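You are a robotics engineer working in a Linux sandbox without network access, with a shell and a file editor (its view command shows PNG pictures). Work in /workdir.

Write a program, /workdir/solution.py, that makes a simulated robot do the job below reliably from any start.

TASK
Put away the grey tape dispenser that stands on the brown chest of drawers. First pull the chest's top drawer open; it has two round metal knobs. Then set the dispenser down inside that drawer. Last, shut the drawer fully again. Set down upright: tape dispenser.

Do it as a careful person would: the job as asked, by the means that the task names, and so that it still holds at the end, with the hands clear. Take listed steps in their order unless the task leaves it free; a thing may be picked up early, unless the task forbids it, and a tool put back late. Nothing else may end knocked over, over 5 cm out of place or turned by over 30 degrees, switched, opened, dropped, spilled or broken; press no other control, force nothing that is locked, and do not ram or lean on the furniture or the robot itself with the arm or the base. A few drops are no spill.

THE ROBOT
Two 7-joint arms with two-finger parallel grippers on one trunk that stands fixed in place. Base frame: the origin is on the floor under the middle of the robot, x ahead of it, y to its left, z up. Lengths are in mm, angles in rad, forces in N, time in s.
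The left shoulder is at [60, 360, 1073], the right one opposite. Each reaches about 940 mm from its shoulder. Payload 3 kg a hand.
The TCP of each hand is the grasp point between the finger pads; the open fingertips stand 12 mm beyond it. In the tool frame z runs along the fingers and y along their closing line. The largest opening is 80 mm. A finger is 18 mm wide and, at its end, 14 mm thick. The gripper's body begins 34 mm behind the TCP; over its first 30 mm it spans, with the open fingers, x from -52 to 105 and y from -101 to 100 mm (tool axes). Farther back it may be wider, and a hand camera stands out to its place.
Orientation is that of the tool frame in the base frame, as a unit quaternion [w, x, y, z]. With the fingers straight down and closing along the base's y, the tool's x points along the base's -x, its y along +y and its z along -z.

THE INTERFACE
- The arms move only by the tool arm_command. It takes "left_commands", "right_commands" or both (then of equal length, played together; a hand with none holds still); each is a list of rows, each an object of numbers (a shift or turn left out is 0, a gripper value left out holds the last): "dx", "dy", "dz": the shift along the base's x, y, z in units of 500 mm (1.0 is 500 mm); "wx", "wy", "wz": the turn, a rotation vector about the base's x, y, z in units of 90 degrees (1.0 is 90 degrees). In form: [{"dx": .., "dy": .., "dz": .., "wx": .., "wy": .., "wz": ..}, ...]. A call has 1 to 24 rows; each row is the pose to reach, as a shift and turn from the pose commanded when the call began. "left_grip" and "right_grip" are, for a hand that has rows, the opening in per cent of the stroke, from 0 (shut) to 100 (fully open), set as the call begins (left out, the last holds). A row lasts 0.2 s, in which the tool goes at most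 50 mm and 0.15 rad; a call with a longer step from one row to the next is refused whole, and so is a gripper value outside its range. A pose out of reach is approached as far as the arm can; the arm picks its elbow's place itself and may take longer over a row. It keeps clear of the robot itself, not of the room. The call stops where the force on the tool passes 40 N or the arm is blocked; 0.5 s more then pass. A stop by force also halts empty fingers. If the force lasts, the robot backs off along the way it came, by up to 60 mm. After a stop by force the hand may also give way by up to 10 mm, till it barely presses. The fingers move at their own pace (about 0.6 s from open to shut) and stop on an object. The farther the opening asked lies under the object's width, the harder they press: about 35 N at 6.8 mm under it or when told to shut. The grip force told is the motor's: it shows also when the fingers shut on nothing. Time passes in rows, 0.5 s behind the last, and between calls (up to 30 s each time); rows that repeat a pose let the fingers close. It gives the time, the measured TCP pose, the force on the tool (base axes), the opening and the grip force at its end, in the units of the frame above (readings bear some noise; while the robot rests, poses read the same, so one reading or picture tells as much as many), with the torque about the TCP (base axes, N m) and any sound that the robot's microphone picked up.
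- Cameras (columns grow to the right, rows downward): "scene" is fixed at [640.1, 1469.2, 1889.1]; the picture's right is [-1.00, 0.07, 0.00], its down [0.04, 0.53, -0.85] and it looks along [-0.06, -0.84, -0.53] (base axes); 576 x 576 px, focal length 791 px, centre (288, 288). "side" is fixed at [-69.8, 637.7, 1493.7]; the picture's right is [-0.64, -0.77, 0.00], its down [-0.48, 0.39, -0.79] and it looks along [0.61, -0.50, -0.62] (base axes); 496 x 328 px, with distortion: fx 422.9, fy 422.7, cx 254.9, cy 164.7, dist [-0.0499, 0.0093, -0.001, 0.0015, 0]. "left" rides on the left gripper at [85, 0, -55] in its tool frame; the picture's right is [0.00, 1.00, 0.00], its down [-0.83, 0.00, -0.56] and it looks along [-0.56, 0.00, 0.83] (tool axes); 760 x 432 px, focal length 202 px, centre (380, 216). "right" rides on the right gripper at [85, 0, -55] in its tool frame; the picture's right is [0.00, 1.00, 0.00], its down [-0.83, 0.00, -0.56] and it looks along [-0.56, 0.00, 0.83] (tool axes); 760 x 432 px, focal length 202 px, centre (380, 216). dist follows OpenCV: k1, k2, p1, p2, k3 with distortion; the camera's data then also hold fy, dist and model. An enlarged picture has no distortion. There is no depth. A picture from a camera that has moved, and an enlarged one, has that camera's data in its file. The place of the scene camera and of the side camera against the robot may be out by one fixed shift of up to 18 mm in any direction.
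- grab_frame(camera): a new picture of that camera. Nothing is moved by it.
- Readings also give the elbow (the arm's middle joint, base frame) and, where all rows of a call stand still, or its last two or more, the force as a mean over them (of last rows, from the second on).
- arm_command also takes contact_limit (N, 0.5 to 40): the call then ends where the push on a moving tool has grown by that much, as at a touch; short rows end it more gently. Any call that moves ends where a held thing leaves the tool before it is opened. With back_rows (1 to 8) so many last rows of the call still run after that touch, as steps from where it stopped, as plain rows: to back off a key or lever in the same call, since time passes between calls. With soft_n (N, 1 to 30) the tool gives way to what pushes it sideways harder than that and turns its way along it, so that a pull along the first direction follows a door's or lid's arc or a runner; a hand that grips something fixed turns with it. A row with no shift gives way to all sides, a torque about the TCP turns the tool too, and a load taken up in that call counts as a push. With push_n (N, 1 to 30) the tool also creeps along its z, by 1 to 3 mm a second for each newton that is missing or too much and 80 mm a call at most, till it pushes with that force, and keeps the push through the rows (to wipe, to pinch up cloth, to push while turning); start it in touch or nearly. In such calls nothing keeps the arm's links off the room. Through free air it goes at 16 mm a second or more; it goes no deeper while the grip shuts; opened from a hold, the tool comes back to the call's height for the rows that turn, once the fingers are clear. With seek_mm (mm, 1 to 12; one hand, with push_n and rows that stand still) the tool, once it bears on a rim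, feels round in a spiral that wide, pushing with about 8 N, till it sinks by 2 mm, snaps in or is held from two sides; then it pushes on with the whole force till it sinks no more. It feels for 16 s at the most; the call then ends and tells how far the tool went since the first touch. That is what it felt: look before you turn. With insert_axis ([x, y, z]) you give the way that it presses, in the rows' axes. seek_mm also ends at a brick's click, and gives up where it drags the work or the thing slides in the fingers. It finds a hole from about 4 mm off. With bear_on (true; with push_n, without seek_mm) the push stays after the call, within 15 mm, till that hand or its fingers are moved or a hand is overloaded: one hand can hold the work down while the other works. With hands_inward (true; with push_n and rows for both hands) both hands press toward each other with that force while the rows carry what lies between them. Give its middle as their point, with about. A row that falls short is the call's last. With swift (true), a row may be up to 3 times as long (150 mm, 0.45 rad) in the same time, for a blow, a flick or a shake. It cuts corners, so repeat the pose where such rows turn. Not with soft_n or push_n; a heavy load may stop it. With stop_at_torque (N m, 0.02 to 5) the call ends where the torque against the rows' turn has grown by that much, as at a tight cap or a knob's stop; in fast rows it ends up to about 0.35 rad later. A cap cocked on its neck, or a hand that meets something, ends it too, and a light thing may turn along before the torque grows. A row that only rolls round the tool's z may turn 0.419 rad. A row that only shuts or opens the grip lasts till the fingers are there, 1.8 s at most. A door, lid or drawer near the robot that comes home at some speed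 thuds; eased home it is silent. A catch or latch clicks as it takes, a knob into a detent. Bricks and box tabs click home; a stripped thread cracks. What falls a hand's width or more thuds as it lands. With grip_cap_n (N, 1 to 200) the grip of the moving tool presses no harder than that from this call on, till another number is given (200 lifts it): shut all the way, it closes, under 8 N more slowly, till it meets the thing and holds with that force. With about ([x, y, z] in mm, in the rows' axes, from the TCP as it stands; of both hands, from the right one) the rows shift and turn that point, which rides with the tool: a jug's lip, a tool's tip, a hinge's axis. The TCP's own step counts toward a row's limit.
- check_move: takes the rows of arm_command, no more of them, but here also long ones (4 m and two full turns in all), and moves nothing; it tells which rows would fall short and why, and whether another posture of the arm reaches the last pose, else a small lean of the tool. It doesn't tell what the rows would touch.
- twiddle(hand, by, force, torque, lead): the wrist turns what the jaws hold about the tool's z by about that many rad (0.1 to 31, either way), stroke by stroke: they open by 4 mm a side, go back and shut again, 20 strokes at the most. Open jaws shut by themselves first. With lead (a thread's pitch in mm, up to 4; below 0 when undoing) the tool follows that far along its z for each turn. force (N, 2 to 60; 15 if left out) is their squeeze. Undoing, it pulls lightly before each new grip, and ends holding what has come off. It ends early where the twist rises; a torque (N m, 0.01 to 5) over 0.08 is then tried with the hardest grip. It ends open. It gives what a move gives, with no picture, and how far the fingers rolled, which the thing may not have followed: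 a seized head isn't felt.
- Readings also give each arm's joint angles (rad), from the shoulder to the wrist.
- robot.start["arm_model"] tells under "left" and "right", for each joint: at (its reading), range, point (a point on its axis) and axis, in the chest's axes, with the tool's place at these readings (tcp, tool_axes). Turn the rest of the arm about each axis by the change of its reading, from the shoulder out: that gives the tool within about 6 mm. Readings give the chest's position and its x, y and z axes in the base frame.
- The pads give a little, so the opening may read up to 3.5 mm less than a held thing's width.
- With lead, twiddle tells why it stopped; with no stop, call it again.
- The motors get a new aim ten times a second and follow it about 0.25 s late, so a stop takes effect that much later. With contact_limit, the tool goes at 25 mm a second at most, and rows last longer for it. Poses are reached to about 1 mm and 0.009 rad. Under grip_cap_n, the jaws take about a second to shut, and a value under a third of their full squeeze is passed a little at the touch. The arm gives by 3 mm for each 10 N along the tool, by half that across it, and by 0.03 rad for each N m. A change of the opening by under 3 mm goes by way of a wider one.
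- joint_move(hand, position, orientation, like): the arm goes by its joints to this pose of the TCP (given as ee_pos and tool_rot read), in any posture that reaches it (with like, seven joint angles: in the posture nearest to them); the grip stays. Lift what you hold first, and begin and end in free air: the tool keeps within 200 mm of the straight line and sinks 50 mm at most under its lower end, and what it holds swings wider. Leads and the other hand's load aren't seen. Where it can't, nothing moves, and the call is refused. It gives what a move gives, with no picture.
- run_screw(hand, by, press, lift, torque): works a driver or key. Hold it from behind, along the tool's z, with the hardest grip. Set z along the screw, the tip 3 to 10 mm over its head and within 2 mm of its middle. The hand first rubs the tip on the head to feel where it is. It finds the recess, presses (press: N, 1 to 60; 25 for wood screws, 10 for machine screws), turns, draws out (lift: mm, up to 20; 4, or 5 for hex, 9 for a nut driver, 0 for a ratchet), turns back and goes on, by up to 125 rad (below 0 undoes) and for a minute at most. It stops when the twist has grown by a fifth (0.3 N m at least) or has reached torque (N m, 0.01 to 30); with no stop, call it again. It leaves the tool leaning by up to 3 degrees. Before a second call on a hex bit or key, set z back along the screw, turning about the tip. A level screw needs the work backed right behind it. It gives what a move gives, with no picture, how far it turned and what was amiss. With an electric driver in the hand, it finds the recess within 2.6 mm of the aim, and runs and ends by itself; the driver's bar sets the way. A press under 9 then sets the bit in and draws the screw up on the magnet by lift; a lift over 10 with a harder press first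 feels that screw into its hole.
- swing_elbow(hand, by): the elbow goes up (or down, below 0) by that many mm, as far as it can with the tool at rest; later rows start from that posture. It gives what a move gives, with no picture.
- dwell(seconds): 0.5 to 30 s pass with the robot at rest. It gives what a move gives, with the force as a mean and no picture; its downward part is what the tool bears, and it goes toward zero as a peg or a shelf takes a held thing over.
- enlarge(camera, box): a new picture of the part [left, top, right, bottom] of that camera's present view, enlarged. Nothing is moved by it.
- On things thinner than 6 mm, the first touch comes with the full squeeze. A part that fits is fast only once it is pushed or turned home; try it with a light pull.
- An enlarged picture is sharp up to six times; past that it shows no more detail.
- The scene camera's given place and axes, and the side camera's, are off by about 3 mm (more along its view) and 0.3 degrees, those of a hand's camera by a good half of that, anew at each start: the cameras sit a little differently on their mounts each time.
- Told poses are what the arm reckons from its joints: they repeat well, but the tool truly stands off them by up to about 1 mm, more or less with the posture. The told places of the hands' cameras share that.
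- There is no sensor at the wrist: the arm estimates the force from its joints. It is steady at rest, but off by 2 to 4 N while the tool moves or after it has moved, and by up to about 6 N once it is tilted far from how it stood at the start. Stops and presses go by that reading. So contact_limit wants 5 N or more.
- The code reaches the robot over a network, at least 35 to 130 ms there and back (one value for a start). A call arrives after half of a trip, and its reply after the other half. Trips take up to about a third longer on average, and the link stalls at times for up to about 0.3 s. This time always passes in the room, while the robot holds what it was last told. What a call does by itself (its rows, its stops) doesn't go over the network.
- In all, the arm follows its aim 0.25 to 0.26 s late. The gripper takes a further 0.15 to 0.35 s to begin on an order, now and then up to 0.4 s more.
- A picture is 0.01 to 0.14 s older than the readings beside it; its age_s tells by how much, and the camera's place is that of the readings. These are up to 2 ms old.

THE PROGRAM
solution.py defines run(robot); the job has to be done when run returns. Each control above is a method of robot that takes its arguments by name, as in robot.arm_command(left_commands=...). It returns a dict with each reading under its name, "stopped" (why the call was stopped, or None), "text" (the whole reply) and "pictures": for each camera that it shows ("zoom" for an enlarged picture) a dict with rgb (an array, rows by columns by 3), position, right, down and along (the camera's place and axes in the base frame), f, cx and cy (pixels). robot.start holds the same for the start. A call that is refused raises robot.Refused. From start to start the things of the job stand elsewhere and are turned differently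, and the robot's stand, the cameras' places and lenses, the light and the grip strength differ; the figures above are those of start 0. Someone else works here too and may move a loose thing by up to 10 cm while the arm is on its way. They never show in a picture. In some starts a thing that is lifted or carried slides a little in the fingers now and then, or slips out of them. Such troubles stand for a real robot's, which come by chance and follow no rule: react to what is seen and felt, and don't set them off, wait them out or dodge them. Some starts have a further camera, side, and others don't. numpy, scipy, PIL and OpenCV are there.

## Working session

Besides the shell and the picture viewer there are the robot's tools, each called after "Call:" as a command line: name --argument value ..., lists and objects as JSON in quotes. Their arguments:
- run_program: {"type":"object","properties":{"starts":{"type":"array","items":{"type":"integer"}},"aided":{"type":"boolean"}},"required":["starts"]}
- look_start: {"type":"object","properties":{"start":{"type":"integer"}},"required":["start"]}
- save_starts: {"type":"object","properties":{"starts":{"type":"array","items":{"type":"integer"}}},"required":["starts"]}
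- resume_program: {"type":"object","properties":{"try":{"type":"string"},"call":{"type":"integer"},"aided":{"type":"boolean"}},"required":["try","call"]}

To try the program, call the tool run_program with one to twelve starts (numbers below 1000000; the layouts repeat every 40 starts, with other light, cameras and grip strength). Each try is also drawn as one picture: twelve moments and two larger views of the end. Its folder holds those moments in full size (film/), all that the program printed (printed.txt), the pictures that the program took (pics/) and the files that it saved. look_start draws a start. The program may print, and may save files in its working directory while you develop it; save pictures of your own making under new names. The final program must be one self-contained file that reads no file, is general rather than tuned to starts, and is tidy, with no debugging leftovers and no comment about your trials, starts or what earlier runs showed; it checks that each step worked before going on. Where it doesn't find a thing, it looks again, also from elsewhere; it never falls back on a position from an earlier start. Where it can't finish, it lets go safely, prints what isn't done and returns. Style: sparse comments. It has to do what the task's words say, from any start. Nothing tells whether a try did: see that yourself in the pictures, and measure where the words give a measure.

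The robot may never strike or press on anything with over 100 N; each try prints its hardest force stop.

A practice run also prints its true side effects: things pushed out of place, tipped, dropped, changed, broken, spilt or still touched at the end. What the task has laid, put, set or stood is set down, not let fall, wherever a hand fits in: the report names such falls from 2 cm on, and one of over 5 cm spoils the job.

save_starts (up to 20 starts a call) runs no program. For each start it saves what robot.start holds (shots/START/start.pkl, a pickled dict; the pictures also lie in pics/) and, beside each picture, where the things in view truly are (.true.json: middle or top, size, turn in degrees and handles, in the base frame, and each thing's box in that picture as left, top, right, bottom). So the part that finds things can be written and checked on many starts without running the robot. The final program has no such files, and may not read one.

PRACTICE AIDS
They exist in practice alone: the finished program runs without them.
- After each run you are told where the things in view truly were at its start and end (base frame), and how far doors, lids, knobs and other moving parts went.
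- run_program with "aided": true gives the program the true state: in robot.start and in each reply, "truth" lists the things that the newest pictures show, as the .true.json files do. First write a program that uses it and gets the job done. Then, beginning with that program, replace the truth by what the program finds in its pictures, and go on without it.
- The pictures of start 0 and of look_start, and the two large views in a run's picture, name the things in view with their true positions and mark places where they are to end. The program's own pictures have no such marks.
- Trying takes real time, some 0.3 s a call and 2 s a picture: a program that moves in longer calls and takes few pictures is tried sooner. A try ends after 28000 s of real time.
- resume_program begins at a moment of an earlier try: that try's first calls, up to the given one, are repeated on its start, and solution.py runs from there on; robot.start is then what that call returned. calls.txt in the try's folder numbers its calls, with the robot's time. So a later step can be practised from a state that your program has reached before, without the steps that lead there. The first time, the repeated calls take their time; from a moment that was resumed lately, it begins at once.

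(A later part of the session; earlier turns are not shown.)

```bash
cd /workdir && cat src/b2_vision.py
```

```text
def ring(count):
    angles = np.linspace(0, 2 * np.pi, count, endpoint=False)
    return np.column_stack([np.cos(angles), np.sin(angles)])


def spot_knob(view, guess, inward, within):
    """The point beside the guess on whose line of sight a knob's head lies, or None."""
    if not view.sees(guess[None])[0]:
        return None
    sight = unit(guess - view.origin)
    along = unit(inward - sight * (inward @ sight))
    across = np.cross(sight, along)
    short = np.hypot(KNOB_RADIUS * (inward @ sight), KNOB_DEPTH * (inward @ along))
    outline = ring(40) @ np.array([KNOB_RADIUS * across, short * along])
    normal = unit(ring(40) @ np.array([short * across, KNOB_RADIUS * along]))
    step = 1.5 * normal * max(1, np.linalg.norm(guess - view.origin) / view.f)
    line = np.arange(-within, within + 0.1, 0.75)
    places = guess + grid(line, line).reshape(-1, 2) @ np.array([across, along])
    inner, outer = (view.sample(view.log, places[:, None] + outline + s * step) for s in (-1, 1))
    seen = view.sees(places[:, None] + outline + step)
    greyer = np.clip((outer - inner) @ [1, -0.5, -0.5] / 0.1, -1, 1)
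    score = np.mean(seen * (contrast(outer - inner) + greyer), 1) / 2
    return places[score.argmax()] if score.max() > 0.5 else None


def meet(sightings, guess, trust):
    """The point nearest to the lines of sight, drawn toward the guess axis by axis."""
    matrix = guess.R @ np.diag(trust) @ guess.R.T
    vector = matrix @ guess.p
    for origin, point in sightings:
        sight = unit(point - origin)
        across = (np.eye(3) - np.outer(sight, sight)) * 150 / np.linalg.norm(point - origin)
        matrix, vector = matrix + across, vector + across @ point
    return np.linalg.solve(matrix, vector)


def top_points(cell, inset):
    return grid(np.arange(TOP_FRONT + inset, TOP_BACK - inset, cell),
                np.arange(inset - TOP_HALF, TOP_HALF - inset, cell), [TOP_Z])[:, :, 0]


def wood_colour(views, chest):
    points = chest.place(top_points(10, 10))
    samples = np.vstack([view.sample(np.dstack([view.red, view.yellow]), points)[view.sees(points)] for view in views])
    return np.percentile(samples, 60, axis=0) if len(samples) > 300 else None


def prism(outline, low, high):
    return np.array([(x, y, z) for x, z in outline for y in (low, high)], float)


SIDES = [np.vstack([WALL[(WALL[:, 0] >= a) & (WALL[:, 0] <= b)], [(a, 0), (b, 0)]])
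         for a, b in ((-75, -50), (-50, -36), (-36, 0), (0, 75))]
BODY = [prism(side, -HALF_WIDTH, HALF_WIDTH) for side in SIDES]
TAPE = [prism(ROLL_AT + ROLL_RADIUS * ring(14), -TAPE_HALF, TAPE_HALF),
        prism([CUTTER, ROLL_AT + (-5, ROLL_RADIUS)], -TAPE_HALF, TAPE_HALF)]
NEAR = {s: [prism(side, 21 * s, HALF_WIDTH * s) for side in SIDES] + [prism(ROLL_AT + 16 * ring(8), 10 * s, 21 * s)]
        for s in (-1, 1)}


class Sighting:
    """The part of a picture round a place, for comparing with drawings of the dispenser."""

    def __init__(self, view, place):
        pixels = view.project(place + corners((-120, -120, -50), (120, 120, 40)))
        size = np.array(view.seen.shape[::-1])
        self.view, self.corner = view, np.clip(pixels.min(0), 0, size - 4).astype(int)
        end = np.clip(pixels.max(0), self.corner + 4, size).astype(int)
        crop = np.s_[self.corner[1]:end[1], self.corner[0]:end[0]]
        wood, tape, self.seen, log = view.wood[crop] + view.green[crop], view.tape[crop], view.seen[crop], view.log[crop]
        other, grey, self.tape = self.seen - wood - tape, log.mean(-1), tape
        if place[2] > TOP_Z:
            wood, other = wood * ramp(grey - np.percentile(grey, 60), -0.8, -0.5), other * view.top[crop]
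        else:
            other = other * (1 - 1.5 * ramp(grey - np.percentile(grey, 75), -0.3, -0.1))
        self.gain = (0.4 * (other - wood) - tape, 2 * tape - wood)
        self.mm = max((place - view.origin) @ view.axes[2], 60) / view.f
        blur = max(0.5, 1.2 / self.mm)
        slope = np.concatenate(np.gradient(cv2.GaussianBlur(log, (0, 0), blur), axis=(0, 1)), -1)
        self.edges = self.seen * contrast(2 * np.hypot(blur, 1) * slope)

    def drawing(self, pose):
        image = np.zeros(self.seen.shape, np.uint8)
        side = pose.local(self.view.origin)[1]
        near = NEAR[np.sign(side)] if abs(side) > 21 else []
        for parts, label in ((BODY, 1), (TAPE, 2), (near, 1)):
            for part in parts:
                fill(image, self.view.project(pose.place(part)) - self.corner, label)
        return image

    def score(self, pose):
        image = self.drawing(pose)
        areas = self.gain[0][image == 1].sum() + self.gain[1][image == 2].sum()
        return self.mm ** 2 * areas + 4 * self.mm * (self.edges - 0.4 * self.seen)[borders(image)].sum()

    def shares(self, pose):
        """How much of the drawing's tape and of its borders the picture bears out, and how much there is."""
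        image = self.drawing(pose)
        drawn, line = (image == 2) * self.seen, borders(image)
        tape = np.array([np.minimum(drawn, self.tape).sum(), np.maximum(drawn, self.tape * (image > 0)).sum()])
        return np.array([self.mm ** 2 * tape, self.mm * np.array([self.edges[line].sum(), self.seen[line].sum()])])


def borders(image):
    return cv2.morphologyEx(image, cv2.MORPH_GRADIENT, cv2.getStructuringElement(cv2.MORPH_CROSS, (3, 3))) > 0


def fit_dispenser(views, poses, step=5):
    """The best pose near one of the given ones, and how well it fits, up to 1."""
    sightings = [Sighting(view, poses[0].p + 50 * UP) for view in views]

    def score(pose):
        return sum(s.score(pose) for s in sightings)

    def refined(pose, size):
        return nudged(pose, climb(lambda x: score(nudged(pose, x)), size * np.array([1.0, 0.7, 1.0])))

    best = refined(max((refined(pose, step) for pose in sorted(poses, key=score)[-3:]), key=score), step / 2)
    borne_out, drawn = sum(s.shares(best) for s in sightings).T
    return best, np.sqrt(np.prod(borne_out / np.maximum(drawn, 200)))


def find_dispenser(views, chest, pull):
    """The dispenser, standing on the top or standing or lying in the open drawer, and how well it fits."""
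    def seeds(level, front, back, half):
        points = chest.place(grid(np.arange(front, back, 4), np.arange(-half, half, 4), [level + 50])[:, :, 0])
        votes = sum(np.sqrt(cv2.GaussianBlur(view.sample(view.tape, points), (0, 0), 6)) for view in views)
        middle = points[np.unravel_index(votes.argmax(), votes.shape)] - 50 * UP
        return [nudged(Pose(middle, turn(UP, a)), (x, 0, 0)) for a in range(0, 360, 15) for x in (-35, -10, 15, 40)]

    found, inside = [], seeds(FLOOR_Z, INSIDE_X - pull, FACE_X + 60, INSIDE_HALF)
    for poses in (seeds(TOP_Z, TOP_FRONT, TOP_BACK, TOP_HALF), inside):
        rough = fit_dispenser(views, poses, 8)[0]
        found.append(fit_dispenser(views, [rough, nudged(rough, (6, 0, 180))]))
    found += [fit_dispenser(views, [pose @ Pose([0, 55 * s, HALF_WIDTH], turn([s, 0, 0], 90)) for pose in inside], 8) for s in (-1, 1)]
    return max(found, key=lambda result: result[1])


def upright(dispenser):
    return dispenser.R[2, 2] > 0.9


def in_drawer(dispenser):
    return bool(dispenser.p[2] < FRONT_TOP)


def blank_out(image, view, dispenser):
    fill(image, view.project(dispenser.place(corners((-82, -36, 0), (82, 36, 66)))), 0)


def shade_gains(view, chest, dispenser):
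    """For each shade, how far each pixel speaks for a thing of that shade on the top."""
    points, grey = chest.place(top_points(10, 10)), view.log.mean(-1)
    light = grey - np.median(view.sample(grey, points)[view.sees(points)])
    top = view.top.copy()
    blank_out(top, view, dispenser)
    plain = (1 - view.wood - view.tape) * (1 - view.green)
    shades = dict(pale=plain * ramp(light, 0.1, 0.4), green=view.green,
                  dark=np.maximum(plain * ramp(-light, -0.1, 0.2), ramp(-light, 0.4, 0.6) * (1 - view.green)))
    return {name: view.seen * top * (shade - 0.7 * view.wood * (1 - shade)) for name, shade in shades.items()}


def fit_thing(views, gains, chest, boxes):
    """Where on the top this shape covers the most gain, and the mean gain that it covers."""
    parts = [corners(*box) for box in boxes]
    size = np.vstack(parts).max(0)

    def covered(pose):
        total = np.zeros(2)
        for view, gain in zip(views, gains):
            image = np.zeros(gain.shape, np.uint8)
            for part in parts:
                fill(image, view.project(pose.place(part)), 1)
            area = np.clip((pose.p - view.origin) @ view.axes[2] / view.f, 0, None) ** 2
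            total += area * cv2.countNonZero(image) * np.array([cv2.mean(gain, image)[0], cv2.mean(view.seen, image)[0]])
        return total

    points = chest.place(top_points(6, 10))
    votes = sum(view.sample(gain, points + z * UP) for view, gain in zip(views, gains) for z in np.linspace(0.2, 0.8, 4) * size[2])
    middle = points[np.unravel_index(cv2.GaussianBlur(votes, (0, 0), size[1] / 12).argmax(), votes.shape)]
    pose = Pose(middle, chest.R)
    for step in (12, 4):
        pose = max((nudged(pose, (0, 0, a)) for a in range(0, 360, 15)), key=lambda pose: covered(pose)[0])
        pose = nudged(pose, climb(lambda x: covered(nudged(pose, x))[0], step * np.ones(3)))
    gain, area = covered(pose)
    return pose, gain / max(area, 2000)


class Things:
    """The other things on the top."""

    def __init__(self, views, chest, dispenser):
        gains = [shade_gains(view, chest, dispenser) for view in views]
        self.fits = {shade: fit_thing(views, [gain[shade] for gain in gains], chest, boxes) for shade, boxes in THINGS.items()}
        self.found = [(chest.inverse() @ pose, THINGS[shade]) for shade, (pose, fit) in self.fits.items() if fit > 0.1]

    def distance(self, points):
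        nearest = np.full(points.shape[:-1], 999.0)
        for pose, boxes in self.found:
            at = pose.local(points)
            near = np.abs(at).max(-1) < 220
            nearest[near] = np.minimum.reduce([nearest[near]] + [box_distance(at[near], *box) for box in boxes])
        return nearest


class Clutter:
    """What lies on the open drawer's floor, as a cost for standing the dispenser somewhere."""
    CELL = 3.0

    def __init__(self, views, chest, pull, dispenser):
        low, high = (INSIDE_X - pull, -INSIDE_HALF), (TOP_FRONT, INSIDE_HALF)
        cells = grid(np.arange(low[0], high[0] + 30, self.CELL), np.arange(low[1], high[1], self.CELL), [FLOOR_Z + 3])[:, :, 0]
        self.chest, self.corner, points = chest, cells[0, 0], chest.place(cells)
        marks, looks = np.zeros(cells.shape[:2]), np.zeros(cells.shape[:2])
        for view in views:
            eye = chest.local(view.origin)
            rim = eye + (cells - eye) * (eye[2] - TOP_Z) / (eye[2] - FLOOR_Z)
            seen = view.seen.copy()
            blank_out(seen, view, dispenser)
            told = ((view.sample(seen, points) > 0.99) & (box_distance(rim[..., :2], low, high) < -4)
                    & (box_distance(cells[..., :2], low, (999, high[1])) < -6))
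            flat = view.sample(view.log, points)
            edges = np.linalg.norm(np.dstack([ndimage.morphological_gradient(flat[..., c], 3) for c in range(3)]), axis=-1)
            marks, looks = marks + told * (edges > 0.25), looks + told
        self.marked = ndimage.binary_opening(marks > 0.4 * looks, np.ones((2, 2)))
        self.field = ndimage.distance_transform_edt(np.pad(~self.marked, (0, 1), constant_values=True)) * self.CELL

    def __call__(self, spot):
        foot = self.chest.local(spot.place(grid(np.linspace(-75, 75, 16), np.linspace(-29, 29, 7), [0])))
        at = np.clip((foot - self.corner)[..., :2] / self.CELL, 0, np.array(self.marked.shape) - 1).astype(int)
        gaps = self.field[at[..., 0], at[..., 1]]
        return 3 * ramp(-gaps.min(), -30, -5) + 20 * ramp(np.sum(gaps < 4), 0, 3)
```

```bash
cd /workdir && cat src/c_plan.py
```

```text
OPEN_HAND, SHUT_HAND = hand_spheres(80), hand_spheres(0)
DISPENSER = np.array([(x, y, 36, 18) for x in np.linspace(-61, 61, 6) for y in (-15, 15)], float)
SWINGS = (-1.2, -0.6, 0.0, 0.6, 1.2)


class Grip(NamedTuple):
    """The tool's lean along the dispenser, the pads' place on its sides, and the tool's lean across it."""
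    lean: float
    x: float
    z: float
    flipped: bool = False
    roll: float = 0.0

    @property
    def pose(self):
        R = turn([1, 0, 0], self.roll) @ leaning(self.lean, self.flipped)
        return Pose([self.x, 0, self.z + abs(self.roll) / 4], R).back(PAD)


def both_ways(table, rolls=(0,)):
    return [Grip(*row, flipped, roll) for row in table for flipped in (False, True) for roll in rolls]


# Near its middle it can be carried; by an end it can only be slid.
CARRY_GRIPS = both_ways([(0, 10, 38), (15, 8, 36), (-15, 16, 40), (25, 10, 39), (-30, 22, 39.5), (-40, 24, 39)])
ENDS = [(lean, -65, 35) for lean in (0, 20, 40, 58)] + [(lean, 53, 29) for lean in (-22, -32, -45, -60)]
SLIDE_GRIPS = (CARRY_GRIPS + both_ways(ENDS), both_ways(ENDS, (-22, -15, -8, 8, 15, 22)))


def raised(pose, z, shift=0):
    return Pose(np.append(pose.p[:2], z) + shift, pose.R)


def rolled(lying, degrees):
    """The lying dispenser after rolling so far toward standing, over its foot's lower edge."""
    side = np.sign(lying.R[2, 1])
    edge = Pose([0, -side * HALF_WIDTH, 0], np.eye(3))
    return lying @ edge @ Pose([0, 0, 0], turn([-side, 0, 0], degrees)) @ edge.inverse()


def stroke(lying, rolling):
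    """The fingertips' way: on the lying dispenser's side to roll it upright, or else against its foot to make room."""
    side = np.sign(lying.R[2, 1])
    if rolling:
        return np.array([rolled(lying, degrees).place([10, side * HALF_WIDTH, 3]) for degrees in np.linspace(0, 50, 20)])
    return lying.place([(-5, -5 * side, -32), (-5, -5 * side, 55)])


def parked(arm):
    return Pose([330, 490 * arm.side, 1250], leaning(0))


class Planner:
    """Finds postures and routes that keep clear of the room and the robot."""

    def __init__(self, arms, chest):
        self.arms, self.chest, self.pull, self.things, self.tries = arms, chest, 0.0, None, Counter()
        self.rest = {hand: arm.solve(arm.at[None], parked(arm).p[None], leaning(0)[None], 30)[0]
                     for hand, arm in arms.items()}

    def room(self, points, things):
        at, front = self.chest.local(points), FACE_X - self.pull
        boxes = [((TOP_FRONT, -TOP_HALF, FRONT_TOP), (TOP_BACK, TOP_HALF, TOP_Z if things else TOP_Z + TALLEST)),
                 ((FACE_X, -TOP_HALF, 0), (TOP_BACK, TOP_HALF, FRONT_TOP)),
                 ((front, -TOP_HALF, 660), (INSIDE_X - self.pull, TOP_HALF, FRONT_TOP)),
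                 ((front, -TOP_HALF, 660), (FACE_X, TOP_HALF, FLOOR_Z)),
                 ((front, -TOP_HALF, 660), (FACE_X, -INSIDE_HALF, FRONT_TOP)),
                 ((front, INSIDE_HALF, 660), (FACE_X, TOP_HALF, FRONT_TOP)), *SURROUNDINGS]
        distances = [box_distance(at, *box) for box in boxes]
        return np.minimum.reduce(distances + ([things.distance(at)] if things else []))

    def clearance(self, hand, q, spheres, things=None):
        arm, other = self.arms[hand], next(name for name in HANDS if name != hand)
        centres, radii = arm.spheres(q, spheres)
        radii[len(spheres):] += 15
        own, far = (np.minimum(post_distance(centres, *self.arms[name].shoulder[:2], 95, 1100),
                               np.linalg.norm(centres - self.arms[name].shoulder, axis=-1) - 140) for name in (hand, other))
        own[:, -5:] = np.inf
        idle, sizes = self.arms[other].spheres(self.rest[other], IDLE_HAND)
        idle = (np.linalg.norm(centres[:, :, None] - idle[0], axis=-1) - sizes).min(2) - 25
        return (np.minimum.reduce([self.room(centres, things), box_distance(centres, *BEAM) - 8, own, far, idle]) - radii).min(1)

    def trace(self, hand, q, routes, spheres, things=None):
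        """Follows each route from its posture as the arm would; gives the last postures and a cost."""
        arm, q = self.arms[hand], q.copy()
        room, slack = self.clearance(hand, q, spheres, things), arm.slack(q)
        for leg in zip(*routes):
            live = np.flatnonzero((room > 3) & (slack > 0))
            if not len(live):
                break
            p, R = arm.forward(q[live])[:2]
            shift = np.array([leg[i].p for i in live]) - p
            spin = rotvec(np.array([leg[i].R for i in live]) @ R.transpose(0, 2, 1))
            count = int(max(np.linalg.norm(shift, axis=1).max() / 30, np.linalg.norm(spin, axis=1).max() / 0.2)) + 1
            for part in np.arange(1, count + 1) / count:
                q[live], error = arm.solve(q[live], p + part * shift, Rotation.from_rotvec(part * spin).as_matrix() @ R, 3)
                room[live] = np.minimum(room[live], self.clearance(hand, q[live], spheres, things))
                slack[live] = np.minimum(slack[live], np.where(error < 4e-3, arm.slack(q[live]), -1))
        elbow = arm.forward(q)[2][:, 3, 2]
        cost = 2 * ramp(-room, -18, -3) + 2 * ramp(-slack, -0.35, 0) + ramp(-elbow, -1350, -1100)
        return q, np.where((room > 3) & (slack > 0), cost, np.inf)

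    def reach(self, hand, routes, spheres, things=None, swings=SWINGS):
        """Postures at the routes' first poses that get to their ends: those, the last ones, route and cost."""
        q, index = self.arms[hand].postures([route[0] for route in routes], swings)
        if not len(q):
            return q, q, index, np.zeros(0)
        last, cost = self.trace(hand, q, [routes[i] for i in index], spheres, things)
        good = np.isfinite(cost)
        return q[good], last[good], index[good], cost[good]

    def travel_cost(self, start, goal):
        return 0.15 * np.abs(goal - start) @ [1, 1, 1, 1, 0.7, 0.7, 0.5]

    def ways(self, hand, start, goal):
        """Clear ways through the joints' space, each as its postures, the shortest first."""
        arm, random = self.arms[hand], np.random.default_rng(0)
        middle = (start + goal) / 2
        vias = np.vstack([middle, self.rest[hand], middle + random.normal(size=(200, 7)) * np.linspace(0.1, 0.7, 200)[:, None]])
        vias, parts = np.clip(vias, arm.low + 0.1, arm.high - 0.1), np.linspace(0, 1, 13)[1:, None]
        need = min(40, self.clearance(hand, np.array([start, goal]), OPEN_HAND).min() - 3)
        for via in sorted(vias, key=lambda v: np.linalg.norm(v - start) + np.linalg.norm(v - goal)):
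            if self.clearance(hand, np.vstack([start + parts * (via - start), via + parts * (goal - via)]), OPEN_HAND).min() > need:
                yield [goal] if np.allclose(via, middle) else [via, goal]

    def knob(self, side, pull):
        return self.chest @ Pose([-pull, side * KNOB_Y, KNOB_Z], np.eye(3))

    def knob_route(self, knob, tilt, roll):
        """Poses on the knob, beside it, above the drawer's front and high over it."""
        rolled = knob @ Pose([0, 0, 0], turn([1, 0, 0], roll))
        on = rolled @ Pose([0, 0, 0], leaning(tilt, camera_ahead=tilt > 60)).back(PAD)
        beside, out = on + rolled.R @ [-15, 0, 50], -self.chest.local(knob.p)[0]
        return [on, beside, raised(beside, 910), raised(beside, HOVER_Z, (out / 3 - 30) * knob.R[:, 0])]

    def knob_options(self):
        """Ways to pull the drawer out far enough, the best first."""
        holds = list(itertools.product((1, -1), (37, 45, 55, 63, 72), range(-60, 61, 15)))
        options = []
        for hand in HANDS:
            shut = [self.knob_route(self.knob(side, 0), *rest) for side, *rest in holds]
            q, hover, index, cost = self.reach(hand, shut, OPEN_HAND)
            for pull in PULLS if len(q) else ():
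                out = [self.knob_route(self.knob(side, pull), *rest) for side, *rest in holds]
                pulled, pulling = self.trace(hand, q, [out[i][:1] for i in index], hand_spheres(35))
                opened = copy.copy(self)
                opened.pull = pull
                leaving = opened.trace(hand, pulled, [out[i][1:] for i in index], OPEN_HAND)[1]
                total = cost + pulling + leaving + self.travel_cost(self.rest[hand], hover) + (PULLS[0] - pull) / 12
                options += [(total[k] + abs(holds[i][2]) / 60, hand, hover[k], pull, *holds[i])
                            for k, i in enumerate(index) if np.isfinite(total[k])]
        return sorted(options, key=lambda option: option[0])

    def view_options(self, eye, target, postures):
        """Postures that put a hand's camera near the eye's place, facing the target."""
        options = []
        for hand, arm in self.arms.items():
            poses, moved = [], []
            for nearer, swing, offset in itertools.product((0, 70, 140, 220, 320), (0, -30, 30), (18, 32)):
                at = eye + nearer * unit((arm.shoulder - eye) * [1, 1, 0])
                sight = target - at
                heading = np.degrees(np.arctan2(sight[1], sight[0]))
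                R = turn(UP, heading + swing) @ leaning(np.degrees(np.arctan2(np.hypot(*sight[:2]), -sight[2])) - offset)
                poses.append(Pose(at - R @ CAMERA_AT, R))
                moved.append(nearer / 50 + abs(swing) / 60 + (32 - offset) / 20)
            q, _, index, cost = self.reach(hand, [[pose] for pose in poses], OPEN_HAND, swings=(0.0,))
            cost += self.travel_cost(postures[hand], q) + np.array(moved)[index] + self.switch_cost(hand, postures)
            options += [(c, hand, posture) for c, posture in zip(cost, q)]
        return sorted(options, key=lambda option: option[0])

    def switch_cost(self, hand, postures):
        return sum(2.0 * (np.abs(q - self.rest[name]).max() > 0.3) for name, q in postures.items() if name != hand)

    def grip_route(self, hand, dispenser, grip):
        """Poses on the dispenser, just off it and high over it."""
        on, leeway = dispenser @ grip.pose, 0 if in_drawer(dispenser) else 45
        near = raised(on.back(leeway), dispenser.p[2] + 97)
        return [on, near, raised(near, HOVER_Z, leeway * unit((self.arms[hand].shoulder - on.p) * [1, 1, 0]))]

    def grip_options(self, dispensers, grips, swings=SWINGS):
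        """Ways to take hold of the dispenser at any of these places, the best first."""
        choices = list(itertools.product(range(len(dispensers)), grips))
        options = []
        for hand in HANDS:
            awkward = np.array([abs(grip.lean) / 25 + abs(grip.roll) / 5 + 2 * max(0, self.tries[hand, grip] - 1)
                                for _, grip in choices])
            routes = [self.grip_route(hand, dispensers[k], grip) for k, grip in choices]
            q, hover, index, cost = self.reach(hand, routes, OPEN_HAND, self.things, swings)
            cost += self.travel_cost(self.rest[hand], hover) + awkward[index]
            options += [(cost[j], hand, hover[j], q[j], *choices[i]) for j, i in enumerate(index)]
        return sorted(options, key=lambda option: option[0])

    def holding(self, grip):
        held = np.column_stack([grip.pose.local(DISPENSER[:, :3]), DISPENSER[:, 3]])
        return np.vstack([hand_spheres(2 * HALF_WIDTH), held])

    def spots(self, grip):
        """Places on the open drawer's floor that hand and dispenser can be lowered to."""
        spheres, spots = self.holding(grip), []
        for heading in range(0, 360, 15):
            at = (Pose([0, 0, FLOOR_Z], turn(UP, heading)) @ grip.pose).place(spheres[:, :3])
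            x, radii = (values[at[:, 2] - spheres[:, 3] < TOP_Z - 15] for values in (at[:, 0], spheres[:, 3]))
            first, last = INSIDE_X - self.pull - (x - radii).min(), TOP_FRONT - (x + radii).max()
            places = (first + last) / 2 + np.array([0, -20, 20] if last - first > 70 else [0])
            spots += [self.chest @ Pose([x, y, FLOOR_Z], turn(UP, heading))
                      for x in places for y in range(-210, 211, 70) if last - first > 6]
        return spots

    def carry_route(self, dispenser, spot, grip, height):
        """Poses of the hand: lifted, over the spot, on it, over it again and high up."""
        lifted, over = (raised(pose, dispenser.p[2] + height) @ grip.pose for pose in (dispenser, spot))
        return [lifted, over, spot @ grip.pose, over, raised(over, max(HOVER_Z, over.p[2]))]

    def carry_options(self, dispenser, clutter):
        """Ways to carry the dispenser into the drawer, the best first."""
        options, tried = [], set()
        for cost, hand, hover, q, _, grip in self.grip_options([dispenser], CARRY_GRIPS):
            spots = self.spots(grip) + [dispenser] * in_drawer(dispenser)
            if (hand, grip) in tried or not spots or (options and len(tried) >= 4):
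                continue
            tried.add((hand, grip))
            cost += np.array([clutter(spot) + np.dot(dispenser.gap(spot), [1 / 300, 0.6]) for spot in spots])
            for height in (45, TALLEST + 15):
                routes = [self.carry_route(dispenser, spot, grip, height) for spot in spots]
                total = cost + self.trace(hand, np.tile(q, (len(spots), 1)), routes, self.holding(grip), self.things)[1]
                if np.isfinite(total.min()):
                    options.append((total.min() + height / 50, hand, hover, grip, spots[total.argmin()], height))
        return sorted(options, key=lambda option: option[0])

    def slide_options(self, dispenser):
        """Ways to slide the dispenser over the top to where it can be picked up."""
        def free(pose):
            body = self.chest.local(pose.place(DISPENSER[:, :3]))
            inside = -box_distance(body[:, :2], (TOP_FRONT, -TOP_HALF), (TOP_BACK, TOP_HALF)).max()
            return min(inside - 5, self.things.distance(body).min() - 18)

        moves = itertools.product((-130, -65, 0, 65, 130), (-100, -50, 0, 50, 100), (-35, 0, 35))
        goals = [goal for goal in (nudged(dispenser, move) for move in moves if any(move)) if free(goal) > 12
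                 and min(free(dispenser.toward(goal, t)) for t in (0.2, 0.4, 0.6, 0.8)) > min(8, free(dispenser) - 3)]
        if not goals:
            return []
        after = np.array([min(np.linalg.norm(goal.p - arm.shoulder) for arm in self.arms.values()) / 30 for goal in goals])
        for cost, *_, k, _ in self.grip_options(goals, CARRY_GRIPS[:8], (0.0,)):
            after[k] = min(after[k], 2 * cost)
        after += [np.dot(dispenser.gap(goal), [1 / 150, 1]) for goal in goals]
        options = []
        for grips in SLIDE_GRIPS:
            for cost, hand, hover, q, _, grip in self.grip_options([dispenser], grips)[:12]:
                routes = [self.grip_route(hand, goal, grip._replace(roll=0)) for goal in goals]
                total = cost + after + self.trace(hand, np.tile(q, (len(goals), 1)), routes, OPEN_HAND, self.things)[1]
                if np.isfinite(total.min()):
                    options.append((total.min(), hand, hover, grip, goals[total.argmin()]))
            if options:
                break
        return sorted(options, key=lambda option: option[0])

    def stroke_route(self, lying, rolling, R):
        """Poses high over the stroke's beginning, on it, at its end, clear of the dispenser and high up."""
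        first, last = (Pose(point, R).back(FINGERTIP) for point in stroke(lying, rolling)[[0, -1]])
        clear = last + (12 * UP - (35 if rolling else 12) * lying.R[:, 2])
        return [raised(first, HOVER_Z), first, last, clear, raised(clear, HOVER_Z)]

    def righting_options(self, lying, clutter):
        """Ways to roll the lying dispenser upright or, where there is no room for that, to push it on."""
        def fits(pose):
            body = self.chest.local(pose.place(DISPENSER[:, :3]))[:, :2]
            return box_distance(body, (INSIDE_X - self.pull, -INSIDE_HALF), (TOP_FRONT + 100, INSIDE_HALF)).max() < -22

        standing = rolled(lying, 90)
        strokes = [True] * int(fits(standing)) + [False] * int(fits(lying + 60 * lying.R[:, 2]))
        tools = [(abs(lean) / 15, turn(UP, a) @ leaning(lean)) for lean in (0, -18, 18) for a in range(0, 360, 20)]
        options = []
        for rolling, hand in itertools.product(strokes, HANDS):
            routes = [self.stroke_route(lying, rolling, R) for _, R in tools]
            q, _, index, cost = self.reach(hand, routes, SHUT_HAND, self.things)
            cost += self.travel_cost(self.rest[hand], q) + (clutter(standing) if rolling else 10)
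            options += [(c + tools[i][0], hand, posture, rolling, tools[i][1]) for c, posture, i in zip(cost, q, index)]
        return sorted(options, key=lambda option: option[0])
```

```bash
cd /workdir && cat src/d_job.py
```

```text
class Body:
    """The robot's controls, in poses and millimetres."""

    def __init__(self, robot):
        self.robot, self.state = robot, dict(robot.start)
        self.arms = {hand: Arm(robot.start, hand) for hand in HANDS}

    def call(self, control, **arguments):
        try:
            reply = getattr(self.robot, control)(**arguments)
        except self.robot.Refused as refusal:
            raise Failure(f"{control} was refused: {refusal}") from None
        self.state.update(reply)
        return reply

    def pose(self, hand):
        return Pose(self.state[f"{hand}_ee_pos"], Rotation.from_quat(np.roll(self.state[f"{hand}_tool_rot"], -1)).as_matrix())

    def joints(self, hand):
        return np.array(self.state[f"{hand}_joint angles"])

    def force(self, hand):
        return np.array(self.state[f"{hand}_force"])

    def opening(self, hand):
        return self.state[f"{hand}_opening"]

    def view(self, hand):
        picture = self.call("grab_frame", camera=hand)["pictures"][hand]
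        return View(picture, self.pose(hand), self.opening(hand))

    def grip(self, hand, percent):
        """Sets the opening; shutting fingers meet the thing softly before they squeeze."""
        for cap in (200,) if percent else (14, 200):
            self.call("arm_command", **{f"{hand}_commands": [{}], f"{hand}_grip": percent}, grip_cap_n=cap)
        return self.opening(hand)

    def follow(self, hand, shifts, spins=None, **options):
        """Goes through these shifts and turns from where the hand is; tells why it stopped on the way, or None."""
        rows = np.hstack([shifts / 500, np.zeros_like(shifts) if spins is None else spins / (np.pi / 2)])
        rows = [dict(zip(("dx", "dy", "dz", "wx", "wy", "wz"), row)) for row in rows.tolist()]
        return self.call("arm_command", **{f"{hand}_commands": rows}, **options)["stopped"]

    def glide(self, hand, goal, step=30, **options):
        """Goes straight to the goal, easing in and out."""
        start = self.pose(hand)
        far, angle = start.gap(goal)
        count = int(np.pi / 2 * max(far, 260 * angle) / step) + 1
        if count > 24:
            return self.glide(hand, start.toward(goal, 0.5), step, **options) or self.glide(hand, goal, step, **options)
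        parts = (1 - np.cos(np.pi * np.arange(1, count + 1) / count))[:, None] / 2
        return self.follow(hand, parts * (goal.p - start.p), parts * rotvec(goal.R @ start.R.T), **options)

    def move(self, hand, goal, step=30, **options):
        stopped = None
        for _ in range(2):
            if not stopped and np.any(self.pose(hand).gap(goal) > (2.5, 0.03)):
                stopped = self.glide(hand, goal, step, **options)
        far, angle = self.pose(hand).gap(goal)
        if far > 6 or angle > 0.06:
            raise Failure(f"the {hand} hand stayed {far:.0f} mm from its goal ({stopped or 'out of reach'})")

    def swing(self, hand, goal):
        """Goes by the joints, in stages short enough to keep to the straight way."""
        start = self.joints(hand)
        count = int(np.max(np.abs(goal - start) / [0.9, 0.7, 0.9, 0.7, 1.2, 1.0, 1.8])) + 1
        for q in np.linspace(start, goal, count + 1)[1:]:
            p, R = self.arms[hand].forward(q[None])[:2]
            reply = self.call("joint_move", hand=hand, position=p[0].tolist(), like=q.tolist(),
                              orientation=np.roll(Rotation.from_matrix(R[0]).as_quat(), 1).tolist())
            if reply["stopped"]:
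                raise Failure(f"the {hand} arm was stopped: {reply['stopped']}")


class Job(Body):
    def __init__(self, robot):
        super().__init__(robot)
        self.planner, self.wood, self.hold, self.over_knob, self.set_down = None, {}, None, None, False

    def find_chest(self):
        views = {hand: [View(self.robot.start["pictures"][hand], self.pose(hand), self.opening(hand))] for hand in HANDS}
        for ahead, inward, spin in ((0, 0, 0), (150, 120, 35), (150, 120, -35)):
            for hand, arm in self.arms.items():
                if ahead:
                    self.move(hand, Pose(parked(arm).p + [ahead, -arm.side * inward, 60], turn(UP, spin) @ leaning(0)))
                    views[hand].append(self.view(hand))
                self.move(hand, parked(arm), 45, **{f"{hand}_grip": 100})
                if not ahead:
                    views[hand].append(self.view(hand))
            chest, support = find_chest(sum(views.values(), []))
            self.wood = {hand: wood_colour(views[hand], chest) for hand in HANDS}
            if np.sort(support)[1] > 0.3 and support.min() > 0.15 and all(c is not None for c in self.wood.values()):
                self.planner = Planner(self.arms, chest)
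                return
        raise Failure("the chest was not found")

    def look(self, hand):
        view = self.view(hand)
        view.classify(*self.wood[hand], self.planner.chest)
        return view

    def travel(self, hand, goal):
        """Brings one arm to a posture in free air, after the other has made room."""
        for name in HANDS:
            if name != hand and np.abs(self.joints(name) - self.planner.rest[name][0]).max() > 0.3:
                self.travel_alone(name, self.planner.rest[name][0])
        self.travel_alone(hand, goal)

    def travel_alone(self, hand, goal):
        trouble = Failure(f"the {hand} arm has no clear way")
        for attempt in range(3):
            way = next(itertools.islice(self.planner.ways(hand, self.joints(hand), goal), 8 * attempt, None), None)
            try:
                for q in way or ():
                    self.swing(hand, q)
            except Failure as failure:
                trouble = failure
            if np.abs(self.joints(hand) - goal).max() < 0.25:
                return
        raise trouble

    def travel_to_any(self, options):
        """Goes to the first option's posture that can be reached, and gives the rest of that option."""
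        trouble = Failure("there is no way to reach it")
        for _, hand, posture, *rest in options[:6]:
            try:
                self.travel(hand, posture)
                return (hand, *rest)
            except Failure as failure:
                trouble = failure
        raise trouble

    def pass_knob(self, stages):
        """Goes through these poses of the knob's route, and finds the knob from them."""
        hand, side, tilt, roll = self.hold
        knob = guess = self.planner.knob(side, self.planner.pull)
        sightings = []
        for stage in stages:
            self.move(hand, self.planner.knob_route(knob, tilt, roll)[stage], 20)
            view = self.view(hand)
            point = spot_knob(view, knob.p, knob.R[:, 0], 24)
            if point is not None:
                sightings.append((view.origin, point))
                knob = Pose(meet(sightings, guess, (0.02, 0.001, 0.4)), guess.R)
        return knob

    def drag(self, hand, pull, unloaded):
        """Moves the held knob to this pull, yielding sideways; tells whether it went freely."""
        inward, push, start = self.planner.chest.R[:, 0], self.force(hand) - unloaded, self.pose(hand)
        stopped = self.glide(hand, start + GIVE * (push - inward * (push @ inward)) + (self.planner.pull - pull) * inward, 14)
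        self.planner.pull -= (self.pose(hand).p - start.p) @ inward
        return not stopped and self.opening(hand) > KNOB_RADIUS

    def ease_home(self, hand, unloaded):
        """Creeps inward till the drawer's catch has clicked or the drawer bears."""
        steps = 12
        while steps and (unloaded - self.force(hand)) @ self.planner.chest.R[:, 0] < 22:
            steps = min(steps - 1, 2 if "click" in self.state["text"] else steps)
            if not self.drag(hand, self.planner.pull - 1.5, unloaded):
                break

    def slide_drawer(self, goal):
        """Takes the drawer by its knob to this pull, lets go and looks where it stands."""
        (hand, side, tilt, roll), planner = self.hold, self.planner
        knob = self.pass_knob((3, 2, 1))
        if planner.pull:
            planner.pull = -planner.chest.local(knob.p)[0]
        else:
            planner.chest += (knob.p - planner.knob(side, 0).p) * [1, 1, 0]
        try:
            self.move(hand, planner.knob_route(knob, tilt, roll)[0], 10, contact_limit=12)
            unloaded = self.force(hand)
            if abs(self.grip(hand, 0) - 2 * KNOB_RADIUS) > 5:
                raise Failure("the fingers missed the knob")
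            stages = np.linspace(planner.pull, max(goal, 6), 1 + int(np.ceil(abs(goal - planner.pull) / 100)))[1:]
            if all(self.drag(hand, pull, unloaded) for pull in stages) and not goal:
                self.ease_home(hand, unloaded)
            self.glide(hand, self.pose(hand) + GIVE * (self.force(hand) - unloaded))
        finally:
            self.grip(hand, 100)
            planner.pull = -planner.chest.local(self.pass_knob((1, 2, 3)).p)[0]

    def open_drawer(self):
        options = self.planner.knob_options()
        hand, pull, *rest = self.travel_to_any(options)
        self.hold = (hand, *rest)
        for _ in range(4):
            try:
                self.slide_drawer(pull)
            except Failure as failure:
                print("Trying again:", failure)
            if self.planner.pull > pull - 8:
                self.over_knob = self.joints(hand)
                return
        raise Failure("the drawer would not open")

    def shut_drawer(self):
        self.travel(self.hold[0], self.over_knob)
        for _ in range(4):
            try:
                self.slide_drawer(0)
            except Failure as failure:
                print("Trying again:", failure)
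            if self.planner.pull < 4:
                return
        raise Failure("the drawer would not shut")

    def look_from(self, eye, target):
        postures = {hand: self.joints(hand) for hand in HANDS}
        chest = self.planner.chest
        return self.look(*self.travel_to_any(self.planner.view_options(chest.place(eye), chest.place(target), postures)))

    def survey(self):
        """Finds the dispenser, the things round it and what lies in the drawer."""
        chest, pull = self.planner.chest, self.planner.pull
        sides = sorted((-170, 250), key=lambda y: np.linalg.norm(self.pose(self.hold[0]).p - chest.place([0, y, 1000])))
        views = [self.look_from((30 - pull / 2, y, 1190), (60, 0.7 * y, TOP_Z)) for y in sides]
        dispenser, fit = find_dispenser(views, chest, pull)
        for place in ((40 - pull / 2, sides[1], FLOOR_Z), (40 - pull / 2, sides[0], FLOOR_Z), (230, 0, TOP_Z)):
            if fit < GOOD_FIT:
                views.append(self.look_over(np.array(place)))
                dispenser, fit = find_dispenser(views, chest, pull)
        if fit > GOOD_FIT / 2:
            views.append(self.look_over(chest.local(dispenser.p)))
            dispenser, fit = find_dispenser(views, chest, pull)
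        if fit < GOOD_FIT:
            raise Failure("the dispenser was not found")
        self.planner.things = Things(views, chest, dispenser)
        return dispenser, Clutter(views, chest, pull, dispenser)

    def look_over(self, place):
        return self.look_from((place[0] - 50, place[1] + 30, max(place[2] + 330, 1130)), place + (20, 30, 0))

    def confirm(self, hand, dispenser):
        seen, fit = fit_dispenser([self.look(hand)], [dispenser])
        if fit < GOOD_FIT or np.any(dispenser.gap(seen) > (15, 0.2)):
            raise Failure("the dispenser is not where it should be")
        return seen

    def holds(self, hand):
        return 33 < self.opening(hand) < 68

    def take_dispenser(self, hand, dispenser, grip):
        self.planner.tries[hand, grip] += 1
        for stage in (2, 1):
            self.move(hand, self.planner.grip_route(hand, dispenser, grip)[stage], 15)
            dispenser = self.confirm(hand, dispenser)
        self.move(hand, dispenser @ grip.pose, 10, contact_limit=10)
        self.grip(hand, 0)
        if not self.holds(hand):
            raise Failure("the fingers missed the dispenser")
        return dispenser

    def let_go(self, hand):
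        self.grip(hand, 100)
        if self.pose(hand).p[2] < HOVER_Z - 20:
            self.glide(hand, self.pose(hand) + 45 * UP, 15)
            shift = 50 * unit((self.arms[hand].shoulder - self.pose(hand).p) * [1, 1, 0]) * (self.pose(hand).p[2] > TOP_Z)
            self.glide(hand, raised(self.pose(hand), HOVER_Z, shift))

    def slide(self, dispenser):
        hand, grip, goal = self.travel_to_any(self.planner.slide_options(dispenser))
        try:
            self.take_dispenser(hand, dispenser, grip)
            self.move(hand, raised(goal @ grip._replace(roll=0).pose, self.pose(hand).p[2]), 8)
        finally:
            self.let_go(hand)

    def bring(self, hand, way, end):
        """Carries the dispenser along the way, and lowers it by touch to the end."""
        for pose in (*way, end + 20 * UP):
            self.move(hand, pose, 18)
            if not self.holds(hand):
                raise Failure("the dispenser slipped out of the fingers")
        touched = self.glide(hand, end + -12 * UP, 3, contact_limit=12)
        if not (touched and self.holds(hand)):
            raise Failure("the dispenser was not set down")

    def carry(self, dispenser, options):
        """Sets the dispenser down in the drawer, or else back where it stood."""
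        hand, grip, spot, height = self.travel_to_any(options)
        try:
            dispenser = self.take_dispenser(hand, dispenser, grip)
            lifted, over, down = self.planner.carry_route(dispenser, spot, grip, height)[:3]
            try:
                self.set_down = False
                self.bring(hand, [lifted, over], down)
                self.set_down = True
            except Failure:
                if self.holds(hand):
                    self.glide(hand, raised(self.pose(hand), lifted.p[2]), 18)
                    self.glide(hand, lifted, 18)
                    self.glide(hand, raised(self.pose(hand), FLOOR_Z + 25), 8, contact_limit=12)
                raise
        finally:
            self.let_go(hand)
        self.confirm(hand, spot)

    def roll_over(self, hand, first, points):
        """Presses the shut fingertips lightly on the dispenser's side and leads them through the points."""
        unloaded = self.force(hand)
        if not self.glide(hand, first + -10 * UP, 3, contact_limit=7):
            raise Failure("the fingertips missed the dispenser")
        for step in [0 * UP] * 2 + list(np.diff(points, axis=0)):
            missing = 7 - (self.force(hand) - unloaded)[2]
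            self.follow(hand, (step - np.clip(0.15 * missing, -2, 1) * UP)[None])

    def stand_up(self, lying, clutter):
        self.set_down = False
        hand, rolling, R = self.travel_to_any(self.planner.righting_options(lying, clutter))
        try:
            self.move(hand, raised(self.pose(hand), FLOOR_Z + 130), 20)
            lying = self.confirm(hand, lying)
            first, last, clear = self.planner.stroke_route(lying, rolling, R)[1:4]
            self.grip(hand, 0)
            self.move(hand, raised(first, FLOOR_Z + 90), 12)
            if rolling:
                self.roll_over(hand, first, stroke(lying, rolling))
            else:
                self.move(hand, first, 8, contact_limit=10)
                self.glide(hand, last, 6, contact_limit=20)
            self.glide(hand, clear, 4)
        finally:
            self.glide(hand, raised(self.pose(hand), HOVER_Z))
            self.grip(hand, 100)

    def put_away(self):
        for left in range(14, 0, -1):
            try:
                dispenser, clutter = self.survey()
                if not upright(dispenser):
                    self.stand_up(dispenser, clutter)
                    continue
                if in_drawer(dispenser) and self.set_down:
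                    return
                options = self.planner.carry_options(dispenser, clutter)
                if options and left > 1:
                    return self.carry(dispenser, options)
                if in_drawer(dispenser):
                    return print("The dispenser slipped into the drawer; it is left standing where it came to rest.")
                self.slide(dispenser)
            except Failure as failure:
                print("Trying again:", failure)
        raise Failure("the dispenser could not be put into the drawer")


def run(robot):
    job = Job(robot)
    steps = [("find the chest", job.find_chest), ("open the drawer", job.open_drawer),
             ("set the dispenser down in it", job.put_away), ("shut the drawer", job.shut_drawer)]
    for done, (_, step) in enumerate(steps):
        try:
            step()
        except Failure as failure:
            print(f"Stopped: {failure}. Not done: {', '.join(name for name, _ in steps[done:])}.")
            return
    print("The dispenser stands in the top drawer, and the drawer is shut.")
```

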